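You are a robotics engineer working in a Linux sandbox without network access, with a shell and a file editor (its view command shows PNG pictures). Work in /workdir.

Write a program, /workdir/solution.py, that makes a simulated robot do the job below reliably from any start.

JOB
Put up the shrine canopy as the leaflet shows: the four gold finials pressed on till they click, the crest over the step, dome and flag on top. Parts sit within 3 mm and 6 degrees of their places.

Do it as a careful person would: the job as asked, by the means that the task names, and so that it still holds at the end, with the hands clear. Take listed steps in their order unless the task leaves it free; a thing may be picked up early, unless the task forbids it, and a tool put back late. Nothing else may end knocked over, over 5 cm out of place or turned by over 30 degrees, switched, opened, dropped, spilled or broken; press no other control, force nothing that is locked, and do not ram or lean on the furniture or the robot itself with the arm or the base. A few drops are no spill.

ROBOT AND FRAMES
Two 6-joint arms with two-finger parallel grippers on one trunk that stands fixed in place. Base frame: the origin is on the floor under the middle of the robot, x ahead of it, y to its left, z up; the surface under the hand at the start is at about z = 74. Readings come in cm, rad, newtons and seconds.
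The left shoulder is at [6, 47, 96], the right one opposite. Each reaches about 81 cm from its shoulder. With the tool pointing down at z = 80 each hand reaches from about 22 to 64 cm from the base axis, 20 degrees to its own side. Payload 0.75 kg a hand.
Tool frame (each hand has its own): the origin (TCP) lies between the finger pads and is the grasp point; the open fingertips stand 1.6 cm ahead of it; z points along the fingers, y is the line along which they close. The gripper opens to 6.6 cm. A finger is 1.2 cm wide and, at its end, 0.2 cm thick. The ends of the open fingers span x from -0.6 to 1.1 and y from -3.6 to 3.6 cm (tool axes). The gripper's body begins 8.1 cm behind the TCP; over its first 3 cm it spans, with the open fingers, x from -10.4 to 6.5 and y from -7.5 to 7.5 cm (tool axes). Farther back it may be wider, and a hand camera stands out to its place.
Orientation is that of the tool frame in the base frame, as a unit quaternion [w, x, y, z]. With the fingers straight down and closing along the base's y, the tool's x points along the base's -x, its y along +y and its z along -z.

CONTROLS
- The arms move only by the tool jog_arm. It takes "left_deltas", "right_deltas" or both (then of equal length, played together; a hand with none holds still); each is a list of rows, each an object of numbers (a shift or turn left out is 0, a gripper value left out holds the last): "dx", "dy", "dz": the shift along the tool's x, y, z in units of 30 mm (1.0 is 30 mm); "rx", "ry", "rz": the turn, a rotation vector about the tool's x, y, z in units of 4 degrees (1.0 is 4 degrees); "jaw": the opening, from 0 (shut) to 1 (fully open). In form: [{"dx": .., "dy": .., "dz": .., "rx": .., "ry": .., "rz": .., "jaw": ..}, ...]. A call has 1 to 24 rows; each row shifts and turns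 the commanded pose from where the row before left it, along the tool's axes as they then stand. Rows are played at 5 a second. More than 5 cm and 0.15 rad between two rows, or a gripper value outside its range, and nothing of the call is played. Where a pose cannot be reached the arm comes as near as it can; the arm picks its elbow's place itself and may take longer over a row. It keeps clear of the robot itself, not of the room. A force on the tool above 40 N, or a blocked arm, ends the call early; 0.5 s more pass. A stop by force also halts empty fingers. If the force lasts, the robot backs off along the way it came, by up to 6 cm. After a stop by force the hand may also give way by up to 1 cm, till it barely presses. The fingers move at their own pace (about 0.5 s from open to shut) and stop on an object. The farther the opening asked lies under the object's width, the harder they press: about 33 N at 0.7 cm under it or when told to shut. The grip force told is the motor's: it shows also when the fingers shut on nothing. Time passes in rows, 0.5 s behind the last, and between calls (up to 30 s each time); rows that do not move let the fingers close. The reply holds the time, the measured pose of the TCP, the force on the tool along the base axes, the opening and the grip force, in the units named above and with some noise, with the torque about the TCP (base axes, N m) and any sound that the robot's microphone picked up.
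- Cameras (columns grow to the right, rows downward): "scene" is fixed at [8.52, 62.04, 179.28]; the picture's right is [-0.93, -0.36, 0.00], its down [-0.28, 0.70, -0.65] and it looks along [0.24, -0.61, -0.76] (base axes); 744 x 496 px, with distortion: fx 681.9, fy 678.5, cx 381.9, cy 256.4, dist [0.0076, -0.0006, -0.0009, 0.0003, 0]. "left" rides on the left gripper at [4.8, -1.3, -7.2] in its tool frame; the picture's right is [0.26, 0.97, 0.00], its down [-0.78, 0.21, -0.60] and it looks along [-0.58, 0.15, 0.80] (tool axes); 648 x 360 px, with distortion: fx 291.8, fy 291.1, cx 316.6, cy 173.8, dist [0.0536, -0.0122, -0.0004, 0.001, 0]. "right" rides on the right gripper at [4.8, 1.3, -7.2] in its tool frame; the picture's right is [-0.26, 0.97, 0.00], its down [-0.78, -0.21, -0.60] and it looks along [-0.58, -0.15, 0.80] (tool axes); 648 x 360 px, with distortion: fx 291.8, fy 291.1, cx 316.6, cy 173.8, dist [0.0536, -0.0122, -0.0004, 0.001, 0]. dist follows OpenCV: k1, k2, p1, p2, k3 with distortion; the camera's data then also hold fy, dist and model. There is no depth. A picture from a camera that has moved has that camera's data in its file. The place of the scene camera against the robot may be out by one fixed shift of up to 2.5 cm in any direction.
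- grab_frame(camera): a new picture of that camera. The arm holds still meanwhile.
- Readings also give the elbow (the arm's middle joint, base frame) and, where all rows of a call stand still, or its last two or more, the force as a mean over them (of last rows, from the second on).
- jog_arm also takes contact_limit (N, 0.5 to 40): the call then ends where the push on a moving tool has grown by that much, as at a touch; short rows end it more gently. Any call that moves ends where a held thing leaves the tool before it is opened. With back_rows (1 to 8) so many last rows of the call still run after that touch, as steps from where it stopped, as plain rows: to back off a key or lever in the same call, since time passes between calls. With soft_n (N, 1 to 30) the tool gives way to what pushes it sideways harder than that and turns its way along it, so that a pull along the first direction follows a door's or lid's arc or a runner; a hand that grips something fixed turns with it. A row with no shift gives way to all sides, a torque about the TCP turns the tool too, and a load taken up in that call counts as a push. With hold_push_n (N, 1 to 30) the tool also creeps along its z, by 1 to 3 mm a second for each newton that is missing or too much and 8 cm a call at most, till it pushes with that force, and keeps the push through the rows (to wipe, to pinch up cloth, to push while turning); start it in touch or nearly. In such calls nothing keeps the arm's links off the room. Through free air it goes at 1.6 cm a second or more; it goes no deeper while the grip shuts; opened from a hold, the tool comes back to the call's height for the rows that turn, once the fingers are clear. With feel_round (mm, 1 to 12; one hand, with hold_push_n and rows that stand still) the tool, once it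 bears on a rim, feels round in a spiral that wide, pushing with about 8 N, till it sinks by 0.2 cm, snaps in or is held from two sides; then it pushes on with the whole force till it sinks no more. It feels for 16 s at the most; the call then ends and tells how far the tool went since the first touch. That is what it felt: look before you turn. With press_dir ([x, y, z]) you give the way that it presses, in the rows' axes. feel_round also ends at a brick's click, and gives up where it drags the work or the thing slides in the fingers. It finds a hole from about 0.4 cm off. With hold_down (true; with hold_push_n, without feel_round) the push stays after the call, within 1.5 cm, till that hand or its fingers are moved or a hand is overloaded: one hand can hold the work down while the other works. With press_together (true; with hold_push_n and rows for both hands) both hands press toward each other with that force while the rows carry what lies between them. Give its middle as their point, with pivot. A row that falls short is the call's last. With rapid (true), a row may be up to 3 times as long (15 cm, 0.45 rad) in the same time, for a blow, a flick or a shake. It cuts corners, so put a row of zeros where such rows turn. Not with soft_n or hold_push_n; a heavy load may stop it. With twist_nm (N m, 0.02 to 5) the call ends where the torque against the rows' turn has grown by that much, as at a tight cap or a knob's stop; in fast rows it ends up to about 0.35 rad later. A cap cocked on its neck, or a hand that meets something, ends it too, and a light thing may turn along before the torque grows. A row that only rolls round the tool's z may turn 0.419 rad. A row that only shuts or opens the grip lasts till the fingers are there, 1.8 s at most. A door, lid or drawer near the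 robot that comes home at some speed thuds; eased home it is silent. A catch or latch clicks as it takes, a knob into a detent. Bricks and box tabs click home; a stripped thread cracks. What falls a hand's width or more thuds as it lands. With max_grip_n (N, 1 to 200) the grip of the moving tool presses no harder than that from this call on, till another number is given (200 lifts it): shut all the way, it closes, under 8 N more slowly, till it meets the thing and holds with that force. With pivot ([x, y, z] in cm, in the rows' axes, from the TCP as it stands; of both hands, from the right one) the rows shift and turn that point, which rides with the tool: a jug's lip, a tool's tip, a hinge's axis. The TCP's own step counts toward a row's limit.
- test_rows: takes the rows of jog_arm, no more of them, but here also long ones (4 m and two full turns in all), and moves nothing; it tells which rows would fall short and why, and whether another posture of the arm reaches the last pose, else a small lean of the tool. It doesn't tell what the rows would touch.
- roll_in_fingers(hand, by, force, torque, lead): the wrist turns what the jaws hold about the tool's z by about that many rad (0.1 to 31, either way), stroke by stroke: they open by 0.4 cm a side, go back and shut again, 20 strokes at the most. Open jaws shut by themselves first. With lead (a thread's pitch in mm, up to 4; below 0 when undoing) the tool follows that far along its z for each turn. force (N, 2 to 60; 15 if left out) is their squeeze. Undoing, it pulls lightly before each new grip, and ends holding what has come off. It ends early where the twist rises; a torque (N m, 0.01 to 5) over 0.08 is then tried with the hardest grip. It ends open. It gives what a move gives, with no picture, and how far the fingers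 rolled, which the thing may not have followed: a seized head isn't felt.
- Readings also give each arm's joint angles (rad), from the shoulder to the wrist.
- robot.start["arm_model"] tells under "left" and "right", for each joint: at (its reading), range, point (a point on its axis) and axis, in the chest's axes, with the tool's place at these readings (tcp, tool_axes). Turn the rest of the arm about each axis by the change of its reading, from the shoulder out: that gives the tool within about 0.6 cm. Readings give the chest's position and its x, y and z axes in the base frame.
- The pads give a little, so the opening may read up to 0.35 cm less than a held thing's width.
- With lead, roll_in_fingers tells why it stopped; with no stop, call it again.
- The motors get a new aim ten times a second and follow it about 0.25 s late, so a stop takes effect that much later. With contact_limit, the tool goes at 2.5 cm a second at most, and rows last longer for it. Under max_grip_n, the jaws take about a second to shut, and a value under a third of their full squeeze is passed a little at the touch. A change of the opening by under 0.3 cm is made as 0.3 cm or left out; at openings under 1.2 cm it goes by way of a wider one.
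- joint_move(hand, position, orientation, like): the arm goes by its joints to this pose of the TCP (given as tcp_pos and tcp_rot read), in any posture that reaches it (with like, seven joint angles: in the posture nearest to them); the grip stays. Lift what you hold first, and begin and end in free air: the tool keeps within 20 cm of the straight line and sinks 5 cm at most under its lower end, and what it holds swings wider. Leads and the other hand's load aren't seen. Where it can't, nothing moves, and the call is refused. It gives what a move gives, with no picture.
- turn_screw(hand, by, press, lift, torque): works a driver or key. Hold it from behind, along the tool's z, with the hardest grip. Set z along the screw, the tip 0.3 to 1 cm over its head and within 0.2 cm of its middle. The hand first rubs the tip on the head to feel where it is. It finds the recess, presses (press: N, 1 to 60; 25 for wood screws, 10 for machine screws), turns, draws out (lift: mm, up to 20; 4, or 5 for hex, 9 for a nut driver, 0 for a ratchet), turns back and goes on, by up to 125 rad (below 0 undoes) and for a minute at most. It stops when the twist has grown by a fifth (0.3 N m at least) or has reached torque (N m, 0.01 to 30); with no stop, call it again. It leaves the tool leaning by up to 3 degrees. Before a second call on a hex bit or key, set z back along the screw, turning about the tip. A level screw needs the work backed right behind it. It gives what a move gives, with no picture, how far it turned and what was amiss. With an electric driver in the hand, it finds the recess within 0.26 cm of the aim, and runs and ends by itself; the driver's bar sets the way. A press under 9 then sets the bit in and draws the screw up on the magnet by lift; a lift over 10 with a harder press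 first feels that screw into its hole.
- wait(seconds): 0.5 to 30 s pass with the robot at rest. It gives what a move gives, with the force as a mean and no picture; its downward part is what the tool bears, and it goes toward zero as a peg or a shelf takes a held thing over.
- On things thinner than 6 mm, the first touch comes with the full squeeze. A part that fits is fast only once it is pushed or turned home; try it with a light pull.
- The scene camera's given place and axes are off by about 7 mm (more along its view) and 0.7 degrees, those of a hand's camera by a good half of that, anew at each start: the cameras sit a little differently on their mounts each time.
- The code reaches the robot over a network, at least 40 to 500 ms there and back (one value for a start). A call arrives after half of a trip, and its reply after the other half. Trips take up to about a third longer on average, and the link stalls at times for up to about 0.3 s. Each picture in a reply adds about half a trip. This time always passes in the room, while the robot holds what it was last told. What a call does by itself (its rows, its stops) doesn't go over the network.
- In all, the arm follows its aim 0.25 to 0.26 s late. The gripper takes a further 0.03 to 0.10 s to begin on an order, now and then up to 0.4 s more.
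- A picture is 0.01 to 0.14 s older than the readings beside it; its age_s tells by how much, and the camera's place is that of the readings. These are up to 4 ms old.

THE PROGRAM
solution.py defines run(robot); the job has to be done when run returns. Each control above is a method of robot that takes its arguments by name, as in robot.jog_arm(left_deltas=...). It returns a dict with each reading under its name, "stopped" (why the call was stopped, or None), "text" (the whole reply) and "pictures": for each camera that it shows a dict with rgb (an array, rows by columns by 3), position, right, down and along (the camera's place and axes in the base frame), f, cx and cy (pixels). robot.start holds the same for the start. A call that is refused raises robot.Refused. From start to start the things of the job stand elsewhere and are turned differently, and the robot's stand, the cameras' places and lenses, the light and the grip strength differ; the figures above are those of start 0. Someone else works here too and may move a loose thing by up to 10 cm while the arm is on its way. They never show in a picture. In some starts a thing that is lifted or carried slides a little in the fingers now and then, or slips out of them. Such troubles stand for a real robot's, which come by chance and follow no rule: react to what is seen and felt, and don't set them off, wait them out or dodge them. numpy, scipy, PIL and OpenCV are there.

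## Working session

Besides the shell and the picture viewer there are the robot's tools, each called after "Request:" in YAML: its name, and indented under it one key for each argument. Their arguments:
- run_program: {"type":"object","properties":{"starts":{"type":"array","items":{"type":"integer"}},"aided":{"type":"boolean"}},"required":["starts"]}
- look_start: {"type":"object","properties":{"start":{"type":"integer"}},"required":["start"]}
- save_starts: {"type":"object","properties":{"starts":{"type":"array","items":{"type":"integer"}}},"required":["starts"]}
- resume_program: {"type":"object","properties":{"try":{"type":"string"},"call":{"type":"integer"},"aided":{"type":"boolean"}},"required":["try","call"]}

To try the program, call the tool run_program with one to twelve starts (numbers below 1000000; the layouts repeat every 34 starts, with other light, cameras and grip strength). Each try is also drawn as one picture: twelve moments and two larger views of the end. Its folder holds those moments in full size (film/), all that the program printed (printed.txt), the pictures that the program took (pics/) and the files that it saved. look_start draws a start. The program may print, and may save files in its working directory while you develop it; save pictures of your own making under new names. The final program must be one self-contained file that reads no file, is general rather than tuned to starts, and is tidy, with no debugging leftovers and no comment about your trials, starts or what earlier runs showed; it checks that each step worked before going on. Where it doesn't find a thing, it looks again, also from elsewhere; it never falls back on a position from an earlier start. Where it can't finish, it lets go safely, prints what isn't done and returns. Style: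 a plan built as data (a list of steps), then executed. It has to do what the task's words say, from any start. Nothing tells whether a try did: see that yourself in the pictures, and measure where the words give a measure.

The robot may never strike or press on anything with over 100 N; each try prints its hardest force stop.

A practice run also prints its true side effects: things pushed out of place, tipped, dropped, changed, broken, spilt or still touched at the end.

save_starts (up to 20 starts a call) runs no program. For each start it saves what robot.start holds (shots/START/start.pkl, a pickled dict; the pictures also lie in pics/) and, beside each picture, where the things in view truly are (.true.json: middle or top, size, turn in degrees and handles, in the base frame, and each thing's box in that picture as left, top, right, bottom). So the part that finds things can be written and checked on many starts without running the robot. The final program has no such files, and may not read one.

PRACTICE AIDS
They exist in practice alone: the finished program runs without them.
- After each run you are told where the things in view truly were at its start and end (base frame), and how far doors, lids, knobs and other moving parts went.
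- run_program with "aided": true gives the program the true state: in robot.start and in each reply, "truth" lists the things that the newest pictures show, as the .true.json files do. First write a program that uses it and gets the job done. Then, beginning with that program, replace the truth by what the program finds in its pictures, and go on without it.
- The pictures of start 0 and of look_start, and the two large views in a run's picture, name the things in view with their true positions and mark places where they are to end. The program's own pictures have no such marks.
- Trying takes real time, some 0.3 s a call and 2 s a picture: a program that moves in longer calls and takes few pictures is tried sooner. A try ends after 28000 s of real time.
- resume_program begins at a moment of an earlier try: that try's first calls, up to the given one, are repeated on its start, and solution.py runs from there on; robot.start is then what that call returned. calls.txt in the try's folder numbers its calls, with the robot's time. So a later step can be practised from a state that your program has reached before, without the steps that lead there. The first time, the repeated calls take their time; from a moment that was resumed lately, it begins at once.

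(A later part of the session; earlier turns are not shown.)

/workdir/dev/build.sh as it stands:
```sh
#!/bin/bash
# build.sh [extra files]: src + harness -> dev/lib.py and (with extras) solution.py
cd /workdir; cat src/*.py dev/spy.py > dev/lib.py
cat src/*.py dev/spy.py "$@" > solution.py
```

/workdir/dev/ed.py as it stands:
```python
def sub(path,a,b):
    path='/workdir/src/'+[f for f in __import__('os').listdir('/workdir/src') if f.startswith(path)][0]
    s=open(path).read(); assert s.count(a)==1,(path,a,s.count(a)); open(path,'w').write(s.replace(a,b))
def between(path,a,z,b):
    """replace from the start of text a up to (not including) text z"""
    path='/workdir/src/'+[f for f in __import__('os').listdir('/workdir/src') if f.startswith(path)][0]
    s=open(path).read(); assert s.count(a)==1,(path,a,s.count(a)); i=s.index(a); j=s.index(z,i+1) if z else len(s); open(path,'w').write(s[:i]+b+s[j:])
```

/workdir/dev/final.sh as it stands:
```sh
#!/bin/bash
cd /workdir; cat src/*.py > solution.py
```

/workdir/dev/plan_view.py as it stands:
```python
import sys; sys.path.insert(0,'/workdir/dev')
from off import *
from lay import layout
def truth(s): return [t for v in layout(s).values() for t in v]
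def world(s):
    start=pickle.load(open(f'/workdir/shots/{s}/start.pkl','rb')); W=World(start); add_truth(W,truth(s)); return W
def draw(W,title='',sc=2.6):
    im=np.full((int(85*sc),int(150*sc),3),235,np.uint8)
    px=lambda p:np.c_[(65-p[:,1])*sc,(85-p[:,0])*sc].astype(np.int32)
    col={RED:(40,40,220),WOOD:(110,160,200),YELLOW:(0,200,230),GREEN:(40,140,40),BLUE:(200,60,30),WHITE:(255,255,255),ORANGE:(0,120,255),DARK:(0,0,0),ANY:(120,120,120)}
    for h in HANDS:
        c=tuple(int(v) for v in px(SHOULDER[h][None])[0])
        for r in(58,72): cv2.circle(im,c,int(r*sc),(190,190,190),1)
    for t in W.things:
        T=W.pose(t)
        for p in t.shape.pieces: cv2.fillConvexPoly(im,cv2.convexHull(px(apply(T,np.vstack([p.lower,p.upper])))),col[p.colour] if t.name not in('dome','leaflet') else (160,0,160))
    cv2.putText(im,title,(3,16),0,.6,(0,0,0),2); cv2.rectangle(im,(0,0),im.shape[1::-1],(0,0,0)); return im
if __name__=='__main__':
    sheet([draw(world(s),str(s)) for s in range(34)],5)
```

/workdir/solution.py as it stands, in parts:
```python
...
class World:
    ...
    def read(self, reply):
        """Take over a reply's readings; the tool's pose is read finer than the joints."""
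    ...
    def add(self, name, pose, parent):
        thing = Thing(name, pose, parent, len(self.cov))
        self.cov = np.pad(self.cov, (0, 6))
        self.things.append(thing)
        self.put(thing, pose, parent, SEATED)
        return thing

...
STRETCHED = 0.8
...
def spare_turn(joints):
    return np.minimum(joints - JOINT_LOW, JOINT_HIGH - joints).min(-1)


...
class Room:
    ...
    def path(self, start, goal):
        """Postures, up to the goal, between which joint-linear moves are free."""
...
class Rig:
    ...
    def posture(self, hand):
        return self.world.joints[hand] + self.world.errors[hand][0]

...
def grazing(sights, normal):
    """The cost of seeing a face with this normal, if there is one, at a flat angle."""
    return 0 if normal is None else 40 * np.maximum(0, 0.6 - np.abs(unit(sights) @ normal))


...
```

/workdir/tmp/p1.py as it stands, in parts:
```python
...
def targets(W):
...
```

```bash
cd /workdir && cat src/80_handling.py src/85_seating.py
```

```text
# ---------------------------------------------------------------- handling the parts

GRIPPED = np.array([0.15, 0.08, 0.15, 1.2 * DEG, 2.5 * DEG, 1.2 * DEG])
SLIPPED = np.array([0.1, 0.015, 0.1, 0.3 * DEG, 1.5 * DEG, 0.3 * DEG])
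BUMPED = spread(0.06, 0.002, 0.01, 0.3)
SHAKEN = spread(0.1, 0.02, 1, 0.5)
KNOCKED = spread(0.06, 0.04, 3, 0.6)
SEEN_FROM_AFAR = spread(0.07, 0.02, 1.2, 1.0)
EMPTY = 0.15
# A finial is too small for two hands; it passes from one to the other by way of these spots on the roof.
RELAY = shift([-6.2, 6.2], 0, ROOF_TOP)


@dataclass
class Place:
    """A seat on a base, and the turns of a part under which it fits there."""
    base: Thing
    seat: np.ndarray
    turns: np.ndarray

    def needed(self, world, part):
        """How far a hand has to bring a part; the flag drops the last bit."""
        return world.pose(self.base) @ self.seat @ shift(0, 0, 0.35 * (part.name == "flag"))


class Handler(Scout):
    """Takes parts, passes them from hand to hand, and draws boards over the table."""

    def __init__(self, robot):
        super().__init__(robot)
        self.width, self.setbacks = dict.fromkeys(HANDS, 0.0), Counter()
        self.forget_failures()

    def taking_costs(self, hand, part, pose, more=()):
        """What each grasp costs with a part at a pose; those like one that just failed cost more."""
        grasps = grasps_of(part.name)
        costs = access(hand, part.name, pose, grasps.tools, grasps.widths, self.obstacles([part]) + list(more))
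        costs += strain(hand, pose @ grasps.tools)
        for tool in self.failed[hand]:
            costs += 4 * np.exp(-norm((pose @ grasps.tools - tool) * (1, 1, 1, 0.1), axis=(1, 2)) ** 2)
        return costs

    def placing_costs(self, hand, part, poses):
        """What it costs, for each grasp, to leave a part in the best of some poses."""
        grasps = grasps_of(part.name)
        return grasps.costs + grasps.best_of_kind(np.min([self.taking_costs(hand, part, pose) for pose in poses], 0))

    def routes(self, part, place):
        """For each hand and grasp, what it costs to get from there to a place, with two hand-overs at most."""
        poses = [place.needed(self.world, part)]
        direct = {hand: self.placing_costs(hand, part, poses) + self.setbacks[hand] for hand in HANDS}
        if part.name == "finial":
            poses = self.world.pose(place.base) @ RELAY
            return {hand: np.minimum(direct[hand], self.placing_costs(hand, part, poses) + HAND_OVER - 1)
                    for hand in HANDS}
        return with_hand_over(part.name, with_hand_over(part.name, direct))

    def choose(self, parts, routes):
        """The least cost of taking one of some parts on a route, and the hand, part, leaning and grasp for it."""
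        takes = []
        for part, hand in product(parts, HANDS):
            for lean, extra in leanings(part):
                costs = extra + self.taking_costs(hand, part, self.world.pose(part) @ lean) + routes[hand]
                takes.append((costs.min(), hand, part, lean, costs.argmin()))
        return min(takes, key=lambda take: take[0])

    def route_cost(self, part, pose, routes, way):
        """The least cost of taking a part from a pose once the shrine stands at the end of the plinth's way."""
        shrine = [(SHRINE, end) for end in way[-1:]]
        return min((self.taking_costs(hand, part, pose, shrine) + routes[hand]).min() for hand in HANDS)

    def reach_for(self, hand, part, grasp, width):
        """Bring the open fingers round a part, guided by their own camera."""
        world, planned = self.world, self.world.pose(part) @ grasp
        joints, cost = solve(hand, planned)
        joints, apart = solve(hand, planned @ shift(0, 0, -BACK_OFF), joints)
        if np.isinf(cost + apart):
            raise NoWay(f"the {part.name} is out of reach")
        self.jaws(hand, opening(width))
        self.travel(hand, joints)
        if part.parent not in HANDS:
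            world.loosen(part, SEEN_FROM_AFAR)
        for stages in ((BACK_OFF, 2.0), (0,)):
            self.look(hand)
            if norm((world.pose(part) @ grasp - planned)[:3, 3]) > 1.5:
                raise Trouble(f"the {part.name} has moved")
            if stages[0]:
                self.insist(part)
            for back in stages:
                if not self.close_in(hand, world.pose(part) @ grasp, back):
                    raise Astray(part)

    def close_in(self, hand, goal, back):
        """Take the tool to a pose, or so far back from it; tell whether nothing held it off."""
        goal = goal @ shift(0, 0, -back)
        for move in range(3):
            miss = (inv(self.world.tool(hand)) @ goal)[:3, 3]
            off = norm(miss * (1, 1, 0 if back else 1))
            if move and (abs(miss[2]) > 1.2 or self.push_on(hand) > 11):
                self.relax(hand)
                return norm(miss) < 0.7
            if off < (0.3 if back == BACK_OFF else 0.13) and abs(miss[2]) < 0.8:
                break
            if move:
                self.nudge(hand, goal[:3, 3] - self.world.tool(hand)[:3, 3])
            else:
                self.glide(hand, goal)
        return True

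    def grip(self, hand, part, grasp, width):
        """Shut the fingers; they centre the part and turn it to lie flat between them."""
        world = self.world
        self.jaws(hand, 0)
        self.width[hand] = world.gap[hand]
        if not max(0.05, width - 0.55) < world.gap[hand] < width + 0.35:
            self.jaws(hand, opening(width))
            raise Astray(part)
        off = to_twist(inv(world.tool(hand)) @ world.pose(part) @ grasp)
        return from_twist(off * (1, 0, 1, 0, 1, 0)) @ inv(grasp)

    def lay_hold(self, hand, part, grasp, width, play=0):
        """Reach for a part and grip it. A hand whose last tries failed aims a little to one side, then the other."""
        aside = (0, 0.2, -0.2)[len(self.failed[hand]) % 3]
        self.failed[hand].append(self.world.pose(part) @ grasp)
        self.reach_for(hand, part, grasp @ shift(0, aside, 0), width + play)
        return self.grip(hand, part, grasp, width)

    def forget_failures(self):
        self.failed = {hand: [] for hand in HANDS}

    def pick(self, hand, part, lean, index):
        world, grasps = self.world, grasps_of(part.name)
        grasp, width, base = grasps.tools[index], grasps.widths[index], part.parent
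        self.park(OTHER[hand])
        held = self.lay_hold(hand, part, lean @ grasp, width, 2 * norm((lean @ grasp - grasp)[:3, 3]))
        world.put(part, held @ lean, hand, GRIPPED)
        self.lift(hand)
        self.forget_failures()
        if base is not None:
            world.loosen(base.root, 2 * BUMPED)
        self.look(hand)

    def pull_nearer(self, part):
        """Pinch a loose part askew, where no proper grasp reaches it, and pull it towards the shoulder."""
        world, grasps, takes = self.world, grasps_of(part.name), []
        tools = part.pose @ grasps.tools
        tips, widths = shift(apply(tools, [(0, 0, 1.2)])[:, 0]), grasps.widths + 0.7
        for hand, swivel in product(HANDS, (-45, -30, -15, 15, 30, 45)):
            askew = tips @ turn(2, swivel * DEG) @ inv(tips) @ tools
            costs = abs(swivel) / 10 + access(hand, part.name, np.eye(4), askew, widths, self.obstacles([]))
            takes.append((costs.min(), hand, askew[costs.argmin()], widths[costs.argmin()]))
        cost, hand, tool, width = min(takes, key=lambda take: take[0])
        if np.isinf(cost):
            raise NoWay(f"no hand can reach the {part.name}")
        self.park(OTHER[hand])
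        self.reach_for(hand, part, inv(part.pose) @ tool, width)
        self.jaws(hand, 0)
        step = shift(*5 * unit((SHOULDER[hand] - tool[:3, 3])[:2]), 0)
        self.glide(hand, shift(0, 0, 0.4) @ step @ world.tool(hand))
        self.jaws(hand, opening(width))
        world.put(part, step @ part.pose, None, spread(1.0, 0.2, 5, 20))
        self.back_off(hand)
        self.find(part)

    def let_go(self, hand):
        self.jaws(hand, opening(self.width[hand] + 0.1))

    def lift(self, hand):
        """Draw the held part out of its seat and up; at the end of the arm's reach, also a little inwards."""
        for height in (DEPTH[self.held(hand).name] + 0.3, LIFT - 0.3):
            goal = shift(0, 0, height) @ self.world.tool(hand)
            short = max(0, 0.45 - inverse(hand, goal)[1])
            self.glide(hand, shift(short * unit(SHOULDER[hand] - goal[:3, 3])) @ goal, step=0.6)

    def back_off(self, hand):
        self.glide(hand, self.world.tool(hand) @ shift(0, 0, -BACK_OFF))

    def get_clear(self, hand):
        """Take a hand out of a tight spot: straight up with a part, backwards without."""
        part, gap = self.held(hand), self.world.gap[hand]
        if not part and gap > EMPTY and self.reply[f"{hand}_finger_force"] > 4:
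            self.jaws(hand, opening(gap))
        if self.room(hand).at(self.posture(hand)) < 1.0:
            with suppress(Trouble):
                if part:
                    self.lift(hand)
                else:
                    self.back_off(hand)

    def free_spots(self, part, way):
        """Poses in which a part can rest off the plinth's way; a finial also on the roof, the roof only on its tray."""
        world = self.world
        if part.name == "roof":
            return world.pose(world.named("roof tray")) @ ROOF_SPOT @ turn(2, np.arange(-12, 13, 4) * DEG)
        rests = np.concatenate([turn(2, RNG.uniform(0, 7, 1500)) @ poses[0] for poses, _ in resting_poses(part.name)])
        left, right = (world.named(name).pose[1, 3] for name in BOARDS[:2])
        spots = RNG.uniform((-17, right - 25, 0), (12, left + 25, 0), (len(rests), 3)) + (world.trays_x(), 0, TABLE)
        taken = Scene(self.obstacles(world.family(part)) + [(SHRINE, pose) for pose in way], hulls=True)
        poses = shift(spots) @ rests
        poses = poses[taken.room(carried(shape_balls(part.shape), poses)) > 2.5]
        if part.name == "finial" and not len(way):
            roof = world.pose(world.named("roof"))
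            poses = np.concatenate([roof @ spot @ SYMMETRY[part.name] for spot in RELAY] + [poses])
        return poses

    def set_down(self, hand, routes, way):
        """Lay a held part on a free spot from which, given routes, it can be taken on one."""
        world, part = self.world, self.held(hand)
        poses = shift(0, 0, 0.15) @ self.free_spots(part, way)
        tools = poses @ inv(part.pose)
        costs = access(hand, part.name, np.eye(4), tools, np.full(len(tools), self.width[hand] + 0.1),
                       self.obstacles(world.family(part)))
        spots = np.nonzero(costs < costs.min(initial=np.inf) + 4)[0][:40]
        costs = [costs[k] + (self.route_cost(part, poses[k], routes, way) if routes else 0) for k in spots]
        if not np.isfinite(costs).any():
            raise NoWay(f"there is no spot to lay the {part.name} on")
        tool = tools[spots[np.argmin(costs)]]
        self.park(OTHER[hand])
        self.travel(hand, solve(hand, shift(0, 0, 3) @ tool, solve(hand, tool)[0])[0])
        self.look(hand)
        self.glide(hand, tool)
        self.let_go(hand)
        world.put(part, world.pose(part), None, spread(0.7, 0.3, 8, 8))
        self.back_off(hand)
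        self.find(part)

    def meeting(self, giver, part, grasp):
        """A posture of the giving arm in which the other can come for the part in a grasp."""
        taker, count, front = OTHER[giver], 4000, self.world.trays_x() - 12
        poses = shift(RNG.uniform((front, -20, 88), (front + 16, 20, 112), (count, 3)))
        poses[:, :3, :3] = Rotation.random(count, RNG).as_matrix()
        beside = norm((poses - self.world.named("plinth").pose)[:, :2, 3], axis=1)
        cost, postures = 0.06 * (poses[:, 2, 3] - 88) + 0.15 * np.maximum(0, 16 - beside), {}
        for hand, tool in ((giver, inv(part.pose)), (taker, grasp)):
            joints, awkward = solve(hand, poses @ tool)
            back, apart = solve(hand, poses @ tool @ shift(0, 0, -BACK_OFF), joints)
            cost += awkward + np.where((apart < 0.8) & (back[:, 4] * joints[:, 4] > 0.05), 0, np.inf)
            postures[hand] = np.stack([joints, back], 1)
        cost += 0.1 * np.abs(postures[giver][:, 0] - self.posture(giver)).sum(1)
        rooms = {giver: Room(giver, self.obstacles([part]), self.width[giver], [(part.shape, part.pose)]),
                 taker: Room(taker, self.obstacles([part]), FULL_GAP)}
        for k in np.argsort(cost)[:min(60, np.isfinite(cost).sum())]:
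            arm = Room(taker, [(ARM, links(giver, postures[giver][k, 0])[3])], FULL_GAP)
            if all(rooms[h].at(postures[h][k], 4).min() > 3 for h in HANDS) and arm.at(postures[taker][k]).min() > 2:
                return postures[giver][k, 0]
        return None

    def hand_over(self, giver, part, routes, limit):
        """Pass a part to the other hand if a route from there costs less than a limit; tell whether it did."""
        world, grasps, taker = self.world, grasps_of(part.name), OTHER[giver]
        costs = HAND_OVER + routes[taker] + clash(part.name, inv(part.pose), self.width[giver] + 0.1)
        for index in np.argsort(costs)[:min(12, (costs < limit).sum())]:
            grasp, width = grasps.tools[index], grasps.widths[index]
            posture = self.meeting(giver, part, grasp)
            if posture is not None:
                break
        else:
            return False
        self.park(taker)
        self.travel(giver, posture)
        world.loosen(part, SLIPPED)
        self.look(giver)
        self.watch(taker, part, taker, grasp[:3, 3])
        self.look(taker)
        self.reach_for(taker, part, grasp, width)
        world.put(part, self.grip(taker, part, grasp, width), taker, GRIPPED)
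        self.let_go(giver)
        self.back_off(giver)
        self.look(giver, taker)
        return True

    def handle_for(self, board, goal, handles):
        """The handle, hand and grasp to draw a board with, and how far towards a pose they take it."""
        world = self.world
        for share in (1, 0.6, 0.3):
            end, takes = between(board.pose, goal, share), []
            for handle, hand in product(handles, HANDS):
                grasps, there = grasps_of(handle.name), end @ inv(board.pose) @ world.pose(handle)
                costs = self.taking_costs(hand, handle, world.pose(handle)) + access(
                    hand, handle.name, there, grasps.tools, grasps.widths, self.obstacles(world.family(board)))
                takes.append((costs.min(), handle, hand, costs.argmin(), end))
            cost, *best = min(takes, key=lambda take: take[0])
            if cost < 9 + 4 * max(map(len, self.failed.values())):
                return best
        raise NoWay(f"the {board.name} cannot be drawn")

    def draw(self, board, goal, handles):
        """Draw a board over the table towards a pose, holding it by itself or by a part on it."""
        world = self.world
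        handle, hand, index, end = self.handle_for(board, goal, handles)
        grasp, width = grasps_of(handle.name).tools[index], grasps_of(handle.name).widths[index]
        self.park(OTHER[hand])
        way = np.array([between(board.pose, end, share) for share in (0, 0.5, 1)])
        tools = way @ inv(board.pose) @ world.pose(handle) @ grasp
        self.watch(OTHER[hand], board, None, work=[tools, tools @ shift(0, 0, -BACK_OFF - 3)])
        self.lay_hold(hand, handle, grasp, width)
        hold, height = inv(board.pose) @ world.tool(hand), world.tool(hand)[2, 3]
        try:
            for _ in range(int(apart_by(board.pose, end) / 2.5) + 2):
                left = apart_by(board.pose, end)
                if left < 0.8:
                    break
                pose = between(board.pose, end, min(1 + 0.4 / left, 3.5 / left))
                tool = pose @ hold
                tool[2, 3] = height + 0.1
                self.glide(hand, tool, step=0.6)
                board.pose = pose
                world.loosen(board, spread(0.4, 0.05, 0.5, 3))
                self.look(hand, OTHER[hand])
                self.insist(board)
                if world.gap[hand] < self.width[hand] - 0.5:
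                    raise Trouble(f"the {board.name} slipped from the fingers")
            self.forget_failures()
            self.relax(hand)
            self.jaws(hand, opening(width))
        finally:
            level = shift(*board.pose[:2, 3], TABLE) @ turn(2, heading(board.pose[:, 0]))
            world.put(board, level, None, ON_TABLE)
        self.back_off(hand)
        self.look(hand, OTHER[hand])


# ---------------------------------------------------------------- seating a part

# Half the length of a plate's tab, and the tilt at which its first corner goes in.
TABS = {"screen": (5.0, 5 * DEG), "railing": (3.2, 7 * DEG), "crest": (2.0, 9 * DEG)}
# How far a finial stands above its seat until it is pressed home, and the forces for that.
CLICK, PUSHES = 0.18, (13, 17, 21, 25)
# Where a tip can wait, against the mouth of its hole, until the cameras have found it.
WAITING = np.array([(x, y, LIFT + z) for z, x, y in product((0, 2), (0, -1.2, 1.2), (0, -1.2, 1.2))])
# The cameras can be off by more than a hole forgives. A tip that keeps landing on the rim is aimed beside the hole:
# so far, and in a direction so much turned from that in which the watching camera looks.
SEARCH = [(0, 0)] * 3 + [(0.18 + 0.015 * k, 2.4 * k) for k in range(6)]


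class Seating:
    """Brings a held part's tip into its hole, under both cameras, and lowers it."""

    def __init__(self, rig, hand, part, base, seat):
        self.rig, self.world, self.hand, self.part, self.base, self.seat = rig, rig.world, hand, part, base, seat
        self.depth, self.drift = DEPTH[part.name], np.zeros(3)
        toward_hand = 1 if inv(part.pose)[0, 3] > 0 else -1
        for side in (toward_hand, -toward_hand):
            half, self.tilt = side * np.array(TABS.get(part.name, (0, 0)))
            self.tip, self.outward = np.array([half, 0, -self.depth]), np.sign(half)
            self.mouth = seat @ shift(half, 0, 0)
            self.feet = [(x, y, -self.depth) for x, y in (CORNERS if part.name == "roof" else ((half, 0), (-half, 0)))]
            joints, _ = solve(hand, self.seated())
            self.waiting, apart = solve(hand, self.tool_for(WAITING, self.tilt), joints)
            if apart[0] < 1.5:
                self.detours = np.where(apart < 1.5, norm(WAITING - WAITING[0], axis=1), np.inf)
                return
        raise NoWay(f"the place of the {part.name} is out of reach")

    def tool_for(self, place, tilt):
        """The tool's pose with the tip at a place against the mouth of the hole."""
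        tip = self.world.pose(self.base) @ self.mouth @ shift(place) @ turn(1, tilt)
        return tip @ shift(-self.tip) @ inv(self.part.pose)

    def seated(self):
        return self.tool_for((0, 0, -self.depth), 0)

    def now(self, points):
        return apply(inv(self.world.pose(self.base) @ self.mouth) @ self.world.pose(self.part), points)

    def tip_now(self):
        return self.now([self.tip])[0]

    def still_to_go(self):
        return self.now(self.feet)[:, 2].max() + self.depth

    def glide(self, place, tilt, step=1.0, push=0):
        self.rig.glide(self.hand, self.tool_for(place, tilt), step, apply(self.part.pose, [self.tip])[0], push)

    def slide(self, place):
        """Take the tip to a place without turning the hand."""
        step = (self.world.pose(self.base) @ self.seat)[:3, :3] @ (place - self.tip_now())
        self.rig.glide(self.hand, shift(step) @ self.world.tool(self.hand), 0.6)

    def measure(self, touched=True):
        if touched:
            self.world.loosen(self.part, SLIPPED)
            for thing in dict.fromkeys((self.base.root, self.base)):
                self.world.loosen(thing, BUMPED)
        self.rig.look(self.hand, OTHER[self.hand])
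        self.rig.insist(self.base, self.part)
        return self.tip_now()

    def watch(self, stay):
        work = [self.seated(), self.seated() @ shift(0, 0, -BACK_OFF)]
        self.rig.watch(OTHER[self.hand], self.part, self.base, self.tip, stay, work)
        self.measure(False)

    def approach(self):
        rig, hand = self.rig, self.hand
        rig.park(OTHER[hand])
        room = rig.room(hand).at(self.waiting, 1.6)
        costs = 0.15 * self.detours + 0.3 * strain(hand, forward(hand, self.waiting)) - room
        rig.travel(hand, self.waiting[costs.argmin()])
        self.world.loosen(self.part, SLIPPED)
        rig.look(hand)
        self.watch(0.0)
        if np.isinf(rig.seating_turn(hand, self.part, Place(self.base, self.seat, np.eye(4)[None]))[1]):
            raise Trouble(f"the {self.part.name} has shifted in the fingers")
        if WAITING[costs.argmin(), :2].any():
            self.glide(WAITING[costs.argmin()] * (0, 0, 1), self.tilt)

    def aim_beside(self, distance, angle):
        """Take the mouth of the hole to lie a little off its place; a slot only crosswise."""
        mouth = self.seat @ shift(self.tip[0], 0, 0)
        sight = -(inv(self.world.pose(self.base) @ mouth) @ self.world.camera(OTHER[self.hand]))[:, 3]
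        angle += heading(sight * (not self.outward, 1, 1, 1))
        self.mouth = mouth @ shift(distance * np.cos(angle) * (not self.outward), distance * np.sin(angle), 0)

    def enter(self):
        """Lower the tip over the hole, steering as it goes; tell whether it went in."""
        over, across = np.array([-0.35 * self.outward, 0, 0]), (0.3 if self.outward else 1, 1, 0)
        self.glide(over + (0, 0, 1.2), self.tilt)
        self.measure(False)
        for height in (0.7, 0.35, 0.3):
            miss = self.tip_now() - over
            if norm(miss * across) > 0.07 or miss[2] > 0.6:
                self.slide(over + (0, 0, height))
        for depth in (0.5, 0.6, 0.75):
            self.slide(over - self.drift - (0, 0, depth))
            tip = self.measure()
            if tip[2] < -0.3 and (self.outward or self.still_to_go() < self.depth - 0.15):
                return True
            miss = (tip - over) * across
            self.drift = np.clip(self.drift + 0.35 * miss, -0.25, 0.25)
            if norm(miss) > 0.2 or self.rig.push_on(self.hand) > 10:
                break
        return False

    def level(self):
        """Slide a tab's corner to the end of its slot, then lower the other corner; tell whether it is still in."""
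        for beyond in (0.08, 0.16, 0.24):
            tip = self.tip_now()
            if tip[0] * self.outward > -0.1:
                break
            self.slide((beyond * self.outward, tip[1] / 2, max(tip[2], -0.45)))
            self.measure()
        self.glide((0.12 * self.outward, 0, np.clip(self.tip_now()[2], -0.6, -0.4)), 0, 0.25)
        return self.measure()[2] < -0.15

    def lower(self):
        """Lower the part step by step, with a light push where it stalls; tell whether it came down."""
        stalls, rest = 0, CLICK if self.part.name == "finial" else 0
        while self.still_to_go() > rest + 0.12 and stalls < 3 and (not stalls or self.rig.push_on(self.hand) < 13):
            before = self.still_to_go()
            self.glide((0, 0, max(rest - 0.12, before - 0.9) - self.depth), 0, 0.4, 3 * stalls)
            self.measure()
            stalls += self.still_to_go() > before - 0.12
        return self.still_to_go() < 0.55

    def square_up(self):
        """Take out the twist that a round peg lets a part keep."""
        for _ in range(3):
            if abs(heading(np.diff(self.now([(0, 0, 0), (1, 0, 0)]), axis=0)[0])) > 1.5 * DEG:
                self.glide(self.tip_now() * (0, 0, 1), 0, 0.4)
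                self.measure()

    def run(self):
        self.approach()
        misses = 0
        for attempt in range(len(SEARCH)):
            self.aim_beside(*SEARCH[misses])
            if not self.enter():
                misses += 1
            elif (not self.outward or self.level()) and self.lower():
                return
            self.slide(self.tip_now() * (1, 1, 0) + (0, 0, 1.8))
            if attempt in (1, 5):
                self.watch(np.inf)
        raise Trouble(f"the {self.part.name} does not go in")
```

```bash
cd /workdir && python3 - <<'E'
import sys; sys.path.insert(0,'dev')
from ed import sub
sub('65', """        cost += 0.15 * np.abs(joints - self.posture(hand)).sum(1) + 5 * (joints[:, 2] < STRETCHED + 0.1)
        cost += grazing(sight, normal)
""", """        cost += 0.15 * np.abs(joints - self.posture(hand)).sum(1) + grazing(sight, normal)
        cost += 5 * (joints[:, 2] < STRETCHED + 0.1) + 3 * (spare_turn(joints) < 0.17)
""")
E
bash dev/build.sh; (FAST=1 OMP_NUM_THREADS=1 timeout 500 python3 dev/mock.py 0 2>&1 | tail -5); bash dev/final.sh; awk 'length>120' solution.py | wc -l; python3 -m pyflakes solution.py 2>&1 | head; python3 - <<'E'
import ast,re
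s=open('/workdir/solution.py').read()
t=ast.parse(s)
names=set()
for n in ast.walk(t):
    if isinstance(n,(ast.FunctionDef,ast.ClassDef)): names.add(n.name)
for n in t.body:
    if isinstance(n,ast.Assign):
        for x in ast.walk(n.targets[0]):
            if isinstance(x,ast.Name): names.add(x.id)
    if isinstance(n,(ast.Import,ast.ImportFrom)):
        for a in n.names: names.add(a.asname or a.name)
print([n for n in names if len(re.findall(r'\b'+re.escape(n)+r'\b',s))<2])
E
grep -n -i -E "truth|open\(|pickle|start [0-9]|debug|trial" solution.py | head
```

```text
0 cpu 72 82 DRAW-pl scL45 raR30 raL60 > piR30 piR30 piR45 piL30 roR0 fiR0 fiR15 fiR15 fiR30 crR0 doR15 flR55 OK
0
python3.13: No module named pyflakes
[]
```

```bash
cd /workdir && cp solution.py tmp/final_B.py && rm -rf tmp/src_049 && cp -r src tmp/src_049 && wc solution.py
```

```text
  2636  16021 132056 solution.py
```

Request:
run_program:
  starts: [200,201,202,203,204,205,206,207,208,209]

```text
start 200: the program ran to its end; ended at 1642 s after 1053 calls; force stops 0; side effects: none; picture: runs/049_start200/film.png
truly, at the start (base frame, cm): canopy plinth middle [49.6, 2.0, 75.4], turned -96.0 degrees; pillar middle [50.1, 41.5, 82.4], turned -78.0 degrees; pillar middle [51.3, 36.0, 82.4], turned -78.0 degrees; pillar middle [52.5, 30.5, 82.4], turned -78.0 degrees; pillar middle [53.6, 25.0, 82.4], turned -78.0 degrees; back screen middle [58.7, 34.7, 80.7], turned -78.0 degrees; side railing middle [43.3, 37.5, 77.2], turned -78.0 degrees; side railing middle [45.8, 25.8, 77.2], turned -78.0 degrees; canopy roof middle [52.0, -26.5, 77.7], turned -90.0 degrees; dome middle [42.2, -45.9, 77.1], turned -162.0 degrees; saffron flag middle [29.4, -36.9, 74.4],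 turned -152.0 degrees; crest middle [37.5, -33.1, 77.6], turned -90.0 degrees; gold finial middle [35.9, 38.4, 77.7], turned -78.0 degrees; gold finial middle [37.1, 32.9, 77.7], turned -78.0 degrees; gold finial middle [38.3, 27.5, 77.7], turned -78.0 degrees; gold finial middle [39.5, 22.0, 77.7], turned -78.0 degrees
truly, at the end (base frame, cm): canopy plinth middle [35.9, 0.2, 75.4], turned -88.0 degrees; pillar middle [31.1, -7.3, 83.2], turned -133.0 degrees; pillar middle [42.9, -7.0, 83.2], turned -148.0 degrees; pillar middle [42.4, 7.9, 83.2], turned -132.0 degrees; pillar middle [30.7, 7.5, 83.2], turned -117.0 degrees; back screen middle [42.7, 0.4, 81.5], turned -88.0 degrees; side railing middle [37.0, -7.1, 78.0], turned 2.0 degrees; side railing middle [36.6, 7.6, 78.0], turned -178.0 degrees; canopy roof middle [36.8, 0.3, 90.7], turned -88.0 degrees; dome middle [36.7, 0.3, 94.3], turned 103.0 degrees; saffron flag middle [36.8, -1.0, 99.4], turned -87.0 degrees; crest middle [30.0, 0.0, 91.6], turned -88.0 degrees; gold finial middle [42.4, 7.9, 91.7], turned -89.0 degrees; gold finial middle [30.7, 7.5, 91.7], turned -119.0 degrees; gold finial middle [31.1, -7.3, 91.7], turned -148.0 degrees; gold finial middle [42.9, -7.0, 91.7], turned -162.0 degrees
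dome: stopped in row 1 (right hand): the held thing left the tool; the commanded pose is now the measured one
The shrine canopy is up.

start 201: the program ran to its end; ended at 1327 s after 1055 calls; force stops 0; side effects: none; picture: runs/049_start201/film.png
truly, at the start (base frame, cm): canopy plinth middle [47.5, -14.9, 75.4], turned -87.0 degrees; pillar middle [50.7, 26.5, 82.4], turned -83.0 degrees; pillar middle [51.5, 20.9, 82.4], turned -83.0 degrees; pillar middle [52.2, 15.3, 82.4], turned -83.0 degrees; pillar middle [52.9, 9.8, 82.4], turned -83.0 degrees; back screen middle [58.8, 19.0, 80.7], turned -83.0 degrees; side railing middle [43.6, 23.1, 77.2], turned -83.0 degrees; side railing middle [45.2, 11.2, 77.2], turned -83.0 degrees; canopy roof middle [53.9, -42.6, 77.7], turned -97.0 degrees; dome middle [30.8, -22.6, 77.1], turned 126.0 degrees; saffron flag middle [27.1, -42.0, 74.4], turned 101.0 degrees; crest middle [38.8, -47.4, 77.6], turned -97.0 degrees; gold finial middle [36.4, 24.6, 77.7], turned -83.0 degrees; gold finial middle [37.1, 19.0, 77.7], turned -83.0 degrees; gold finial middle [37.8, 13.5, 77.7], turned -83.0 degrees; gold finial middle [38.5, 7.9, 77.7], turned -83.0 degrees
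truly, at the end (base frame, cm): canopy plinth middle [36.7, -7.7, 75.4], turned -90.0 degrees; pillar middle [43.4, -15.1, 83.2], turned -81.0 degrees; pillar middle [43.6, -0.3, 83.2], turned -105.0 degrees; pillar middle [31.6, -15.0, 83.2], turned -30.0 degrees; pillar middle [31.8, -0.2, 83.2], turned -105.0 degrees; back screen middle [43.4, -7.7, 81.5], turned -90.0 degrees; side railing middle [37.5, -15.1, 78.0], turned 180.0 degrees; side railing middle [37.6, -0.3, 78.0], turned -1.0 degrees; canopy roof middle [37.6, -7.6, 90.7], turned -91.0 degrees; dome middle [37.6, -7.5, 94.3], turned 114.0 degrees; saffron flag middle [37.6, -8.9, 99.4], turned -89.0 degrees; crest middle [30.8, -7.5, 91.6], turned -90.0 degrees; gold finial middle [31.6, -15.0, 91.7], turned -107.0 degrees; gold finial middle [43.6, -0.3, 91.7], turned -122.0 degrees; gold finial middle [43.4, -15.1, 91.7], turned -119.0 degrees; gold finial middle [31.8, -0.2, 91.7], turned 44.0 degrees
The shrine canopy is up.

start 202: the program ran to its end; ended at 1712 s after 1104 calls; force stops 0; side effects: none; picture: runs/049_start202/film.png
truly, at the start (base frame, cm): canopy plinth middle [55.6, -11.7, 75.4], turned -98.0 degrees; pillar middle [55.4, 25.0, 82.4], turned -82.0 degrees; pillar middle [56.1, 19.5, 82.4], turned -82.0 degrees; pillar middle [56.9, 13.9, 82.4], turned -82.0 degrees; pillar middle [57.7, 8.4, 82.4], turned -82.0 degrees; back screen middle [63.5, 17.7, 80.7], turned -82.0 degrees; side railing middle [48.3, 21.6, 77.2], turned -82.0 degrees; side railing middle [49.9, 9.7, 77.2], turned -82.0 degrees; canopy roof middle [53.7, -45.7, 77.7], turned -95.0 degrees; dome middle [37.0, -8.0, 77.1], turned 162.0 degrees; saffron flag middle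 [56.0, -26.3, 74.4], turned -105.0 degrees; crest middle [38.7, -51.1, 77.6], turned -95.0 degrees; gold finial middle [41.0, 23.0, 77.7], turned -82.0 degrees; gold finial middle [41.8, 17.5, 77.7], turned -82.0 degrees; gold finial middle [42.6, 11.9, 77.7], turned -82.0 degrees; gold finial middle [43.3, 6.4, 77.7], turned -82.0 degrees
truly, at the end (base frame, cm): canopy plinth middle [39.0, -9.4, 75.4], turned -89.0 degrees; pillar middle [46.0, -16.6, 83.2], turned -134.0 degrees; pillar middle [34.2, -16.8, 83.2], turned -60.0 degrees; back screen middle [45.8, -9.3, 81.5], turned -90.0 degrees; side railing middle [40.1, -16.7, 78.0], turned -179.0 degrees; canopy roof middle [39.9, -9.3, 90.7], turned -89.0 degrees; dome middle [39.9, -9.3, 94.3], turned 165.0 degrees; saffron flag middle [40.0, -10.7, 99.4], turned -88.0 degrees; gold finial middle [34.2, -16.8, 91.7], turned -92.0 degrees; gold finial middle [46.0, -16.6, 91.7], turned -149.0 degrees; gold finial middle [45.8, -1.9, 91.7], turned -43.0 degrees; roof board middle [48.7, -45.3, 75.0], turned -95.0 degrees
back left pillar: the pillar has moved
The shrine canopy is up.

start 203: the program ran to its end; ended at 1446 s after 1130 calls; force stops 0; side effects: none; picture: runs/049_start203/film.png
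truly, at the start (base frame, cm): canopy plinth middle [51.1, -0.5, 75.4], turned -84.0 degrees; pillar middle [52.0, 33.8, 82.4], turned -93.0 degrees; pillar middle [51.8, 28.2, 82.4], turned -93.0 degrees; pillar middle [51.5, 22.6, 82.4], turned -93.0 degrees; pillar middle [51.2, 17.0, 82.4], turned -93.0 degrees; back screen middle [58.6, 25.1, 80.7], turned -93.0 degrees; side railing middle [44.4, 31.8, 77.2], turned -93.0 degrees; side railing middle [43.8, 19.8, 77.2], turned -93.0 degrees; canopy roof middle [52.0, -31.5, 77.7], turned -90.0 degrees; dome middle [33.7, -11.1, 76.5], turned 158.0 degrees; saffron flag middle [36.7, -53.9, 74.4], turned 30.0 degrees; crest middle [37.5, -38.1, 77.6], turned -90.0 degrees; gold finial middle [37.5, 34.5, 77.7], turned -93.0 degrees; gold finial middle [37.3, 28.9, 77.7], turned -93.0 degrees; gold finial middle [37.0, 23.3, 77.7], turned -93.0 degrees; gold finial middle [36.7, 17.7, 77.7], turned -93.0 degrees
truly, at the end (base frame, cm): canopy plinth middle [35.6, 0.1, 75.4], turned -91.0 degrees; pillar middle [42.2, -7.3, 83.2], turned -137.0 degrees; pillar middle [30.4, -7.1, 83.2], turned -121.0 degrees; pillar middle [30.7, 7.6, 83.2], turned -120.0 degrees; side railing middle [36.3, -7.2, 78.0], turned -1.0 degrees; side railing middle [36.7, 7.5, 78.0], turned 178.0 degrees; canopy roof middle [36.5, 0.2, 90.7], turned -91.0 degrees; dome middle [36.5, 0.2, 94.3], turned -148.0 degrees; saffron flag middle [36.5, -1.2, 99.4], turned -91.0 degrees; crest middle [29.7, 0.2, 91.6], turned -91.0 degrees; gold finial middle [42.2, -7.4, 91.7], turned -16.0 degrees; gold finial middle [30.7, 7.6, 91.7], turned -121.0 degrees; gold finial middle [42.5, 7.5, 91.7], turned -106.0 degrees; gold finial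 middle [30.5, -7.1, 91.7], turned -76.0 degrees; roof board middle [47.0, -31.5, 75.0], turned -90.0 degrees; pillar board middle [47.6, 25.7, 75.3], turned -93.0 degrees
point the flag: the flag is not where it was
The shrine canopy is up.

start 204: the program ran to its end; ended at 1423 s after 1055 calls; force stops 0; side effects: none; picture: runs/049_start204/film.png
truly, at the start (base frame, cm): canopy plinth middle [39.4, -24.2, 75.4], turned -95.0 degrees; pillar middle [44.6, 16.5, 82.4], turned -77.0 degrees; pillar middle [45.9, 11.1, 82.4], turned -77.0 degrees; pillar middle [47.2, 5.6, 82.4], turned -77.0 degrees; pillar middle [48.5, 0.2, 82.4], turned -77.0 degrees; back screen middle [53.4, 9.9, 80.7], turned -77.0 degrees; side railing middle [37.9, 12.5, 77.2], turned -77.0 degrees; side railing middle [40.6, 0.8, 77.2], turned -77.0 degrees; canopy roof middle [49.5, -51.6, 77.7], turned -94.0 degrees; dome middle [58.7, -28.1, 77.1], turned -80.0 degrees; saffron flag middle [24.1, -63.6, 74.4], turned 11.0 degrees; crest middle [34.6, -57.2, 77.6], turned -94.0 degrees; gold finial middle [30.5, 13.3, 77.7], turned -77.0 degrees; gold finial middle [31.8, 7.8, 77.7], turned -77.0 degrees; gold finial middle [33.1, 2.3, 77.7], turned -77.0 degrees; gold finial middle [34.3, -3.1, 77.7], turned -77.0 degrees
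truly, at the end (base frame, cm): canopy plinth middle [32.9, -18.9, 75.4], turned -90.0 degrees; pillar middle [28.0, -11.5, 83.2], turned -134.0 degrees; pillar middle [27.9, -26.2, 83.2], turned 135.0 degrees; pillar middle [39.8, -11.5, 83.2], turned -106.0 degrees; pillar middle [39.7, -26.3, 83.2], turned -60.0 degrees; back screen middle [39.7, -18.9, 81.5], turned -90.0 degrees; side railing middle [33.8, -11.5, 78.0], turned 179.0 degrees; side railing middle [33.8, -26.3, 78.0], turned 180.0 degrees; canopy roof middle [33.9, -18.9, 90.7], turned -90.0 degrees; dome middle [33.9, -18.8, 94.3], turned -70.0 degrees; saffron flag middle [33.9, -20.1, 99.4], turned -88.0 degrees; crest middle [27.0, -18.9, 91.6], turned -90.0 degrees; gold finial middle [28.0, -11.5, 91.7], turned -110.0 degrees; gold finial middle [39.8, -11.5, 91.7], turned -106.0 degrees; gold finial middle [39.7, -26.3, 91.7], turned -105.0 degrees; gold finial middle [27.9, -26.2, 91.7], turned -171.0 degrees
roof: stopped in row 6 (right hand): the held thing left the tool; the commanded pose is now the measured one
roof: stopped in row 6 (right hand): the held thing left the tool; the commanded pose is now the measured one
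flag: stopped (right hand): the held thing left the tool; the commanded pose is now the measured one
The shrine canopy is up.

start 205: the program ran to its end; ended at 1412 s after 987 calls; force stops 0; side effects: none; picture: runs/049_start205/film.png
truly, at the start (base frame, cm): canopy plinth middle [55.8, -10.6, 75.4], turned -65.0 degrees; pillar middle [55.9, 31.0, 82.4], turned -89.0 degrees; pillar middle [56.0, 25.4, 82.4], turned -89.0 degrees; pillar middle [56.1, 19.8, 82.4], turned -89.0 degrees; pillar middle [56.2, 14.2, 82.4], turned -89.0 degrees; back screen middle [63.0, 22.7, 80.7], turned -89.0 degrees; side railing middle [48.5, 28.5, 77.2], turned -89.0 degrees; side railing middle [48.6, 16.5, 77.2], turned -89.0 degrees; canopy roof middle [59.0, -38.7, 77.7], turned -84.0 degrees; dome middle [43.7, -32.2, 77.9], turned -84.0 degrees; saffron flag middle [33.1, -31.3, 74.5], turned -99.0 degrees; crest middle [45.2, -46.8, 77.6], turned -84.0 degrees; gold finial middle [41.4, 30.8, 77.7], turned -89.0 degrees; gold finial middle [41.5, 25.2, 77.7], turned -89.0 degrees; gold finial middle [41.6, 19.6, 77.7], turned -89.0 degrees; gold finial middle [41.7, 14.0, 77.7], turned -89.0 degrees
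truly, at the end (base frame, cm): canopy plinth middle [41.2, -1.0, 75.4], turned -91.0 degrees; pillar middle [36.0, -8.3, 83.2], turned -120.0 degrees; pillar middle [47.8, -8.5, 83.2], turned -137.0 degrees; back screen middle [48.0, -1.2, 81.5], turned -91.0 degrees; side railing middle [41.9, -8.4, 78.0], turned -1.0 degrees; side railing middle [42.2, 6.4, 78.0], turned 179.0 degrees; canopy roof middle [42.0, -1.1, 90.7], turned -91.0 degrees; dome middle [42.1, -1.0, 94.3], turned -69.0 degrees; saffron flag middle [42.1, -2.4, 99.4], turned -90.0 degrees; crest middle [35.2, -1.0, 91.6], turned -90.0 degrees; gold finial middle [47.8, -8.5, 91.7], turned 45.0 degrees; gold finial middle [36.0, -8.3, 91.7], turned 135.0 degrees; gold finial middle [48.1, 6.3, 91.7], turned -77.0 degrees; gold finial middle [36.3, 6.4, 91.7], turned -105.0 degrees; roof board middle [54.0, -39.2, 75.0], turned -84.0 degrees
The shrine canopy is up.

start 206: the program ran to its end; ended at 1391 s after 1024 calls; force stops 0; side effects: none; picture: runs/049_start206/film.png
truly, at the start (base frame, cm): canopy plinth middle [50.5, -2.8, 75.4], turned -93.0 degrees; pillar middle [56.8, 34.5, 82.4], turned -93.0 degrees; pillar middle [56.5, 28.9, 82.4], turned -93.0 degrees; pillar middle [56.3, 23.3, 82.4], turned -93.0 degrees; pillar middle [56.1, 17.7, 82.4], turned -93.0 degrees; back screen middle [63.4, 25.8, 80.7], turned -93.0 degrees; side railing middle [49.2, 32.4, 77.2], turned -93.0 degrees; side railing middle [48.7, 20.4, 77.2], turned -93.0 degrees; canopy roof middle [58.4, -33.2, 77.7], turned -98.0 degrees; dome middle [31.9, -24.7, 76.5], turned -171.0 degrees; saffron flag middle [34.3, -11.2, 74.4], turned -55.0 degrees; crest middle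 [43.1, -37.6, 77.6], turned -98.0 degrees; gold finial middle [42.3, 35.1, 77.7], turned -93.0 degrees; gold finial middle [42.1, 29.5, 77.7], turned -93.0 degrees; gold finial middle [41.8, 23.9, 77.7], turned -93.0 degrees; gold finial middle [41.6, 18.3, 77.7], turned -93.0 degrees
truly, at the end (base frame, cm): canopy plinth middle [41.2, 0.2, 75.4], turned -91.0 degrees; pillar middle [36.2, -7.1, 83.2], turned -135.0 degrees; pillar middle [48.0, -7.3, 83.2], turned -137.0 degrees; side railing middle [42.0, -7.2, 78.0], turned -1.0 degrees; canopy roof middle [42.2, 0.2, 90.7], turned -91.0 degrees; dome middle [42.2, 0.3, 94.3], turned -179.0 degrees; saffron flag middle [42.2, -1.1, 99.4], turned -90.0 degrees; crest middle [35.4, 0.3, 91.6], turned -91.0 degrees; gold finial middle [48.0, -7.3, 91.7], turned 45.0 degrees; gold finial middle [36.4, 7.7, 91.7], turned -121.0 degrees; gold finial middle [36.2, -7.1, 91.7], turned 135.0 degrees; gold finial middle [48.2, 7.5, 91.7], turned -91.0 degrees; roof board middle [53.3, -32.4, 75.0], turned -99.0 degrees
The shrine canopy is up.

start 207: the program ran to its end; ended at 1477 s after 1085 calls; force stops 0; side effects: none; picture: runs/049_start207/film.png
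truly, at the start (base frame, cm): canopy plinth middle [56.3, -21.6, 75.4], turned -80.0 degrees; pillar middle [55.8, 17.8, 82.4], turned -87.0 degrees; pillar middle [56.0, 12.3, 82.4], turned -87.0 degrees; pillar middle [56.3, 6.7, 82.4], turned -87.0 degrees; pillar middle [56.6, 1.1, 82.4], turned -87.0 degrees; back screen middle [63.2, 9.8, 80.7], turned -87.0 degrees; side railing middle [48.4, 15.1, 77.2], turned -87.0 degrees; side railing middle [49.0, 3.1, 77.2], turned -87.0 degrees; canopy roof middle [57.5, -49.1, 77.7], turned -90.0 degrees; dome middle [35.0, -44.7, 77.1], turned -135.0 degrees; saffron flag middle [39.7, -12.7, 74.4], turned 99.0 degrees; crest middle [43.1, -55.7, 77.6], turned -90.0 degrees; gold finial middle [41.3, 17.1, 77.7], turned -87.0 degrees; gold finial middle [41.6, 11.5, 77.7], turned -87.0 degrees; gold finial middle [41.9, 5.9, 77.7], turned -87.0 degrees; gold finial middle [42.1, 0.3, 77.7], turned -87.0 degrees
truly, at the end (base frame, cm): canopy plinth middle [40.2, -15.0, 75.4], turned -91.0 degrees; pillar middle [35.1, -22.3, 83.2], turned 58.0 degrees; pillar middle [46.9, -22.6, 83.2], turned 163.0 degrees; back screen middle [47.0, -15.2, 81.5], turned -91.0 degrees; side railing middle [41.0, -22.5, 78.0], turned 179.0 degrees; canopy roof middle [41.1, -15.1, 90.7], turned -91.0 degrees; dome middle [41.2, -15.1, 94.3], turned -91.0 degrees; saffron flag middle [41.2, -16.5, 99.4], turned -91.0 degrees; crest middle [34.3, -15.0, 91.6], turned -90.0 degrees; gold finial middle [47.2, -7.7, 91.7], turned 14.0 degrees; gold finial middle [35.1, -22.3, 91.7], turned 44.0 degrees; gold finial middle [46.9, -22.6, 91.7], turned -60.0 degrees; gold finial middle [35.4, -7.6, 91.7], turned -76.0 degrees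; roof board middle [52.5, -49.1, 75.0], turned -90.0 degrees
The shrine canopy is up.

start 208: the program ran to its end; ended at 1293 s after 987 calls; force stops 0; side effects: none; picture: runs/049_start208/film.png
truly, at the start (base frame, cm): canopy plinth middle [55.7, -0.9, 75.4], turned -102.0 degrees; pillar middle [54.2, 36.3, 82.4], turned -77.0 degrees; pillar middle [55.4, 30.8, 82.4], turned -77.0 degrees; pillar middle [56.6, 25.4, 82.4], turned -77.0 degrees; pillar middle [57.8, 19.9, 82.4], turned -77.0 degrees; back screen middle [62.8, 29.6, 80.7], turned -77.0 degrees; side railing middle [47.4, 32.3, 77.2], turned -77.0 degrees; side railing middle [50.0, 20.6, 77.2], turned -77.0 degrees; canopy roof middle [55.9, -33.6, 77.7], turned -95.0 degrees; dome middle [38.8, -7.0, 77.1], turned -20.0 degrees; saffron flag middle [71.5, -16.0, 74.4], turned 82.0 degrees; crest middle [41.0, -39.0, 77.6], turned -95.0 degrees; gold finial middle [40.0, 33.2, 77.7], turned -77.0 degrees; gold finial middle [41.2, 27.7, 77.7], turned -77.0 degrees; gold finial middle [42.5, 22.2, 77.7], turned -77.0 degrees; gold finial middle [43.7, 16.8, 77.7], turned -77.0 degrees
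truly, at the end (base frame, cm): canopy plinth middle [39.9, 0.3, 75.4], turned -90.0 degrees; pillar middle [46.7, 7.8, 83.2], turned -103.0 degrees; pillar middle [46.8, -7.0, 83.2], turned -164.0 degrees; back screen middle [46.7, 0.3, 81.5], turned -90.0 degrees; side railing middle [40.8, -7.1, 78.0], turned 0.0 degrees; side railing middle [40.7, 7.7, 78.0], turned -180.0 degrees; canopy roof middle [40.8, 0.3, 90.7], turned -90.0 degrees; dome middle [40.8, 0.3, 94.3], turned -112.0 degrees; saffron flag middle [40.9, -1.1, 99.4], turned -90.0 degrees; crest middle [34.0, 0.2, 91.6], turned -89.0 degrees; gold finial middle [46.8, -7.0, 91.7], turned 61.0 degrees; gold finial middle [46.7, 7.8, 91.7], turned -118.0 degrees; gold finial middle [34.9, -7.2, 91.7], turned -45.0 degrees; roof board middle [51.0, -33.1, 75.0], turned -95.0 degrees
The shrine canopy is up.

start 209: the program ran to its end; ended at 1314 s after 955 calls; force stops 0; side effects: none; picture: runs/049_start209/film.png
truly, at the start (base frame, cm): canopy plinth middle [46.1, -14.8, 75.4], turned -76.0 degrees; pillar middle [47.5, 23.7, 82.4], turned -88.0 degrees; pillar middle [47.7, 18.1, 82.4], turned -88.0 degrees; pillar middle [47.9, 12.5, 82.4], turned -88.0 degrees; pillar middle [48.1, 6.9, 82.4], turned -88.0 degrees; back screen middle [54.8, 15.6, 80.7], turned -88.0 degrees; side railing middle [40.1, 21.1, 77.2], turned -88.0 degrees; side railing middle [40.5, 9.1, 77.2], turned -88.0 degrees; canopy roof middle [49.2, -43.6, 77.7], turned -84.0 degrees; dome middle [28.8, -15.7, 77.1], turned 20.0 degrees; saffron flag middle [28.2, -49.0, 74.4], turned 50.0 degrees; crest middle [35.5, -51.8, 77.6], turned -84.0 degrees; gold finial middle [33.0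, 23.2, 77.7], turned -88.0 degrees; gold finial middle [33.2, 17.6, 77.7], turned -88.0 degrees; gold finial middle [33.4, 12.0, 77.7], turned -88.0 degrees; gold finial middle [33.6, 6.4, 77.7], turned -88.0 degrees
truly, at the end (base frame, cm): canopy plinth middle [32.2, -9.3, 75.4], turned -91.0 degrees; pillar middle [39.2, -2.0, 83.2], turned -122.0 degrees; pillar middle [27.1, -16.6, 83.2], turned 149.0 degrees; pillar middle [38.9, -16.8, 83.2], turned 134.0 degrees; back screen middle [39.0, -9.4, 81.5], turned -91.0 degrees; side railing middle [33.3, -1.9, 78.0], turned -1.0 degrees; side railing middle [33.0, -16.7, 78.0], turned 179.0 degrees; canopy roof middle [33.2, -9.2, 90.7], turned -91.0 degrees; dome middle [33.3, -9.2, 94.3], turned 40.0 degrees; saffron flag middle [33.3, -10.6, 99.5], turned -91.0 degrees; crest middle [26.4, -9.1, 91.6], turned -91.0 degrees; gold finial middle [27.1, -16.6, 91.7], turned -121.0 degrees; gold finial middle [39.2, -2.0, 91.7], turned -60.0 degrees; gold finial middle [38.9, -16.8, 91.7], turned -75.0 degrees; gold finial middle [27.4, -1.8, 91.7], turned -92.0 degrees; roof board middle [44.2, -44.2, 75.0], turned -84.0 degrees
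The shrine canopy is up.
```

```bash
cd /workdir && ls runs/049_start202 runs/049_start202/film && python3 -c "
from PIL import Image
import glob
for f in sorted(glob.glob('runs/049_start202/film/*'))[-4:]+['runs/049_start202/film.png']:
    try: print(f, Image.open(f).size)
    except Exception as e: print(f,e)
" && ls runs/049_start202/pics | tail -6 && cat tmp/pm.py
```

```text
runs/049_start202:
calls.txt
film
film.png
pics
printed.txt
solution.py

runs/049_start202/film:
00_0s.png
01_60s.png
02_118s.png
03_171s.png
04_298s.png
05_414s.png
06_632s.png
07_866s.png
08_1066s.png
09_1246s.png
10_1539s.png
11_1712s.png
runs/049_start202/film/08_1066s.png (640, 400)
runs/049_start202/film/09_1246s.png (640, 400)
runs/049_start202/film/10_1539s.png (640, 400)
runs/049_start202/film/11_1712s.png (640, 400)
runs/049_start202/film.png (1280, 1000)
990_right.json
990_right.png
994_right.json
994_right.png
998_right.json
998_right.png
"""pm.py rundir from to [step] : montage of the program's own pictures (upright)"""
import sys,cv2,glob,numpy as np,os
r,a,b=sys.argv[1],int(sys.argv[2]),int(sys.argv[3]); st=int(sys.argv[4]) if len(sys.argv)>4 else 1
side=sys.argv[5] if len(sys.argv)>5 else ''
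n=lambda p:int(os.path.basename(p).split('_')[0])
f=[p for p in sorted(glob.glob(f'runs/{r}/pics/*{side}.png'),key=n) if a<=n(p)<=b and 'scene' not in p][::st][:20]
ims=[]
for p in f:
    im=cv2.resize(cv2.imread(p)[::-1,::-1],(432,240),interpolation=cv2.INTER_AREA).copy(); cv2.putText(im,os.path.basename(p)[:-4],(5,18),0,.55,(255,0,255),2); ims.append(im)
while len(ims)%4: ims.append(0*ims[0])
cv2.imwrite('tmp/m1.png',np.vstack([np.hstack(ims[i:i+4]) for i in range(0,len(ims),4)])); print(len(f),[os.path.basename(p)[:-4] for p in f])
```

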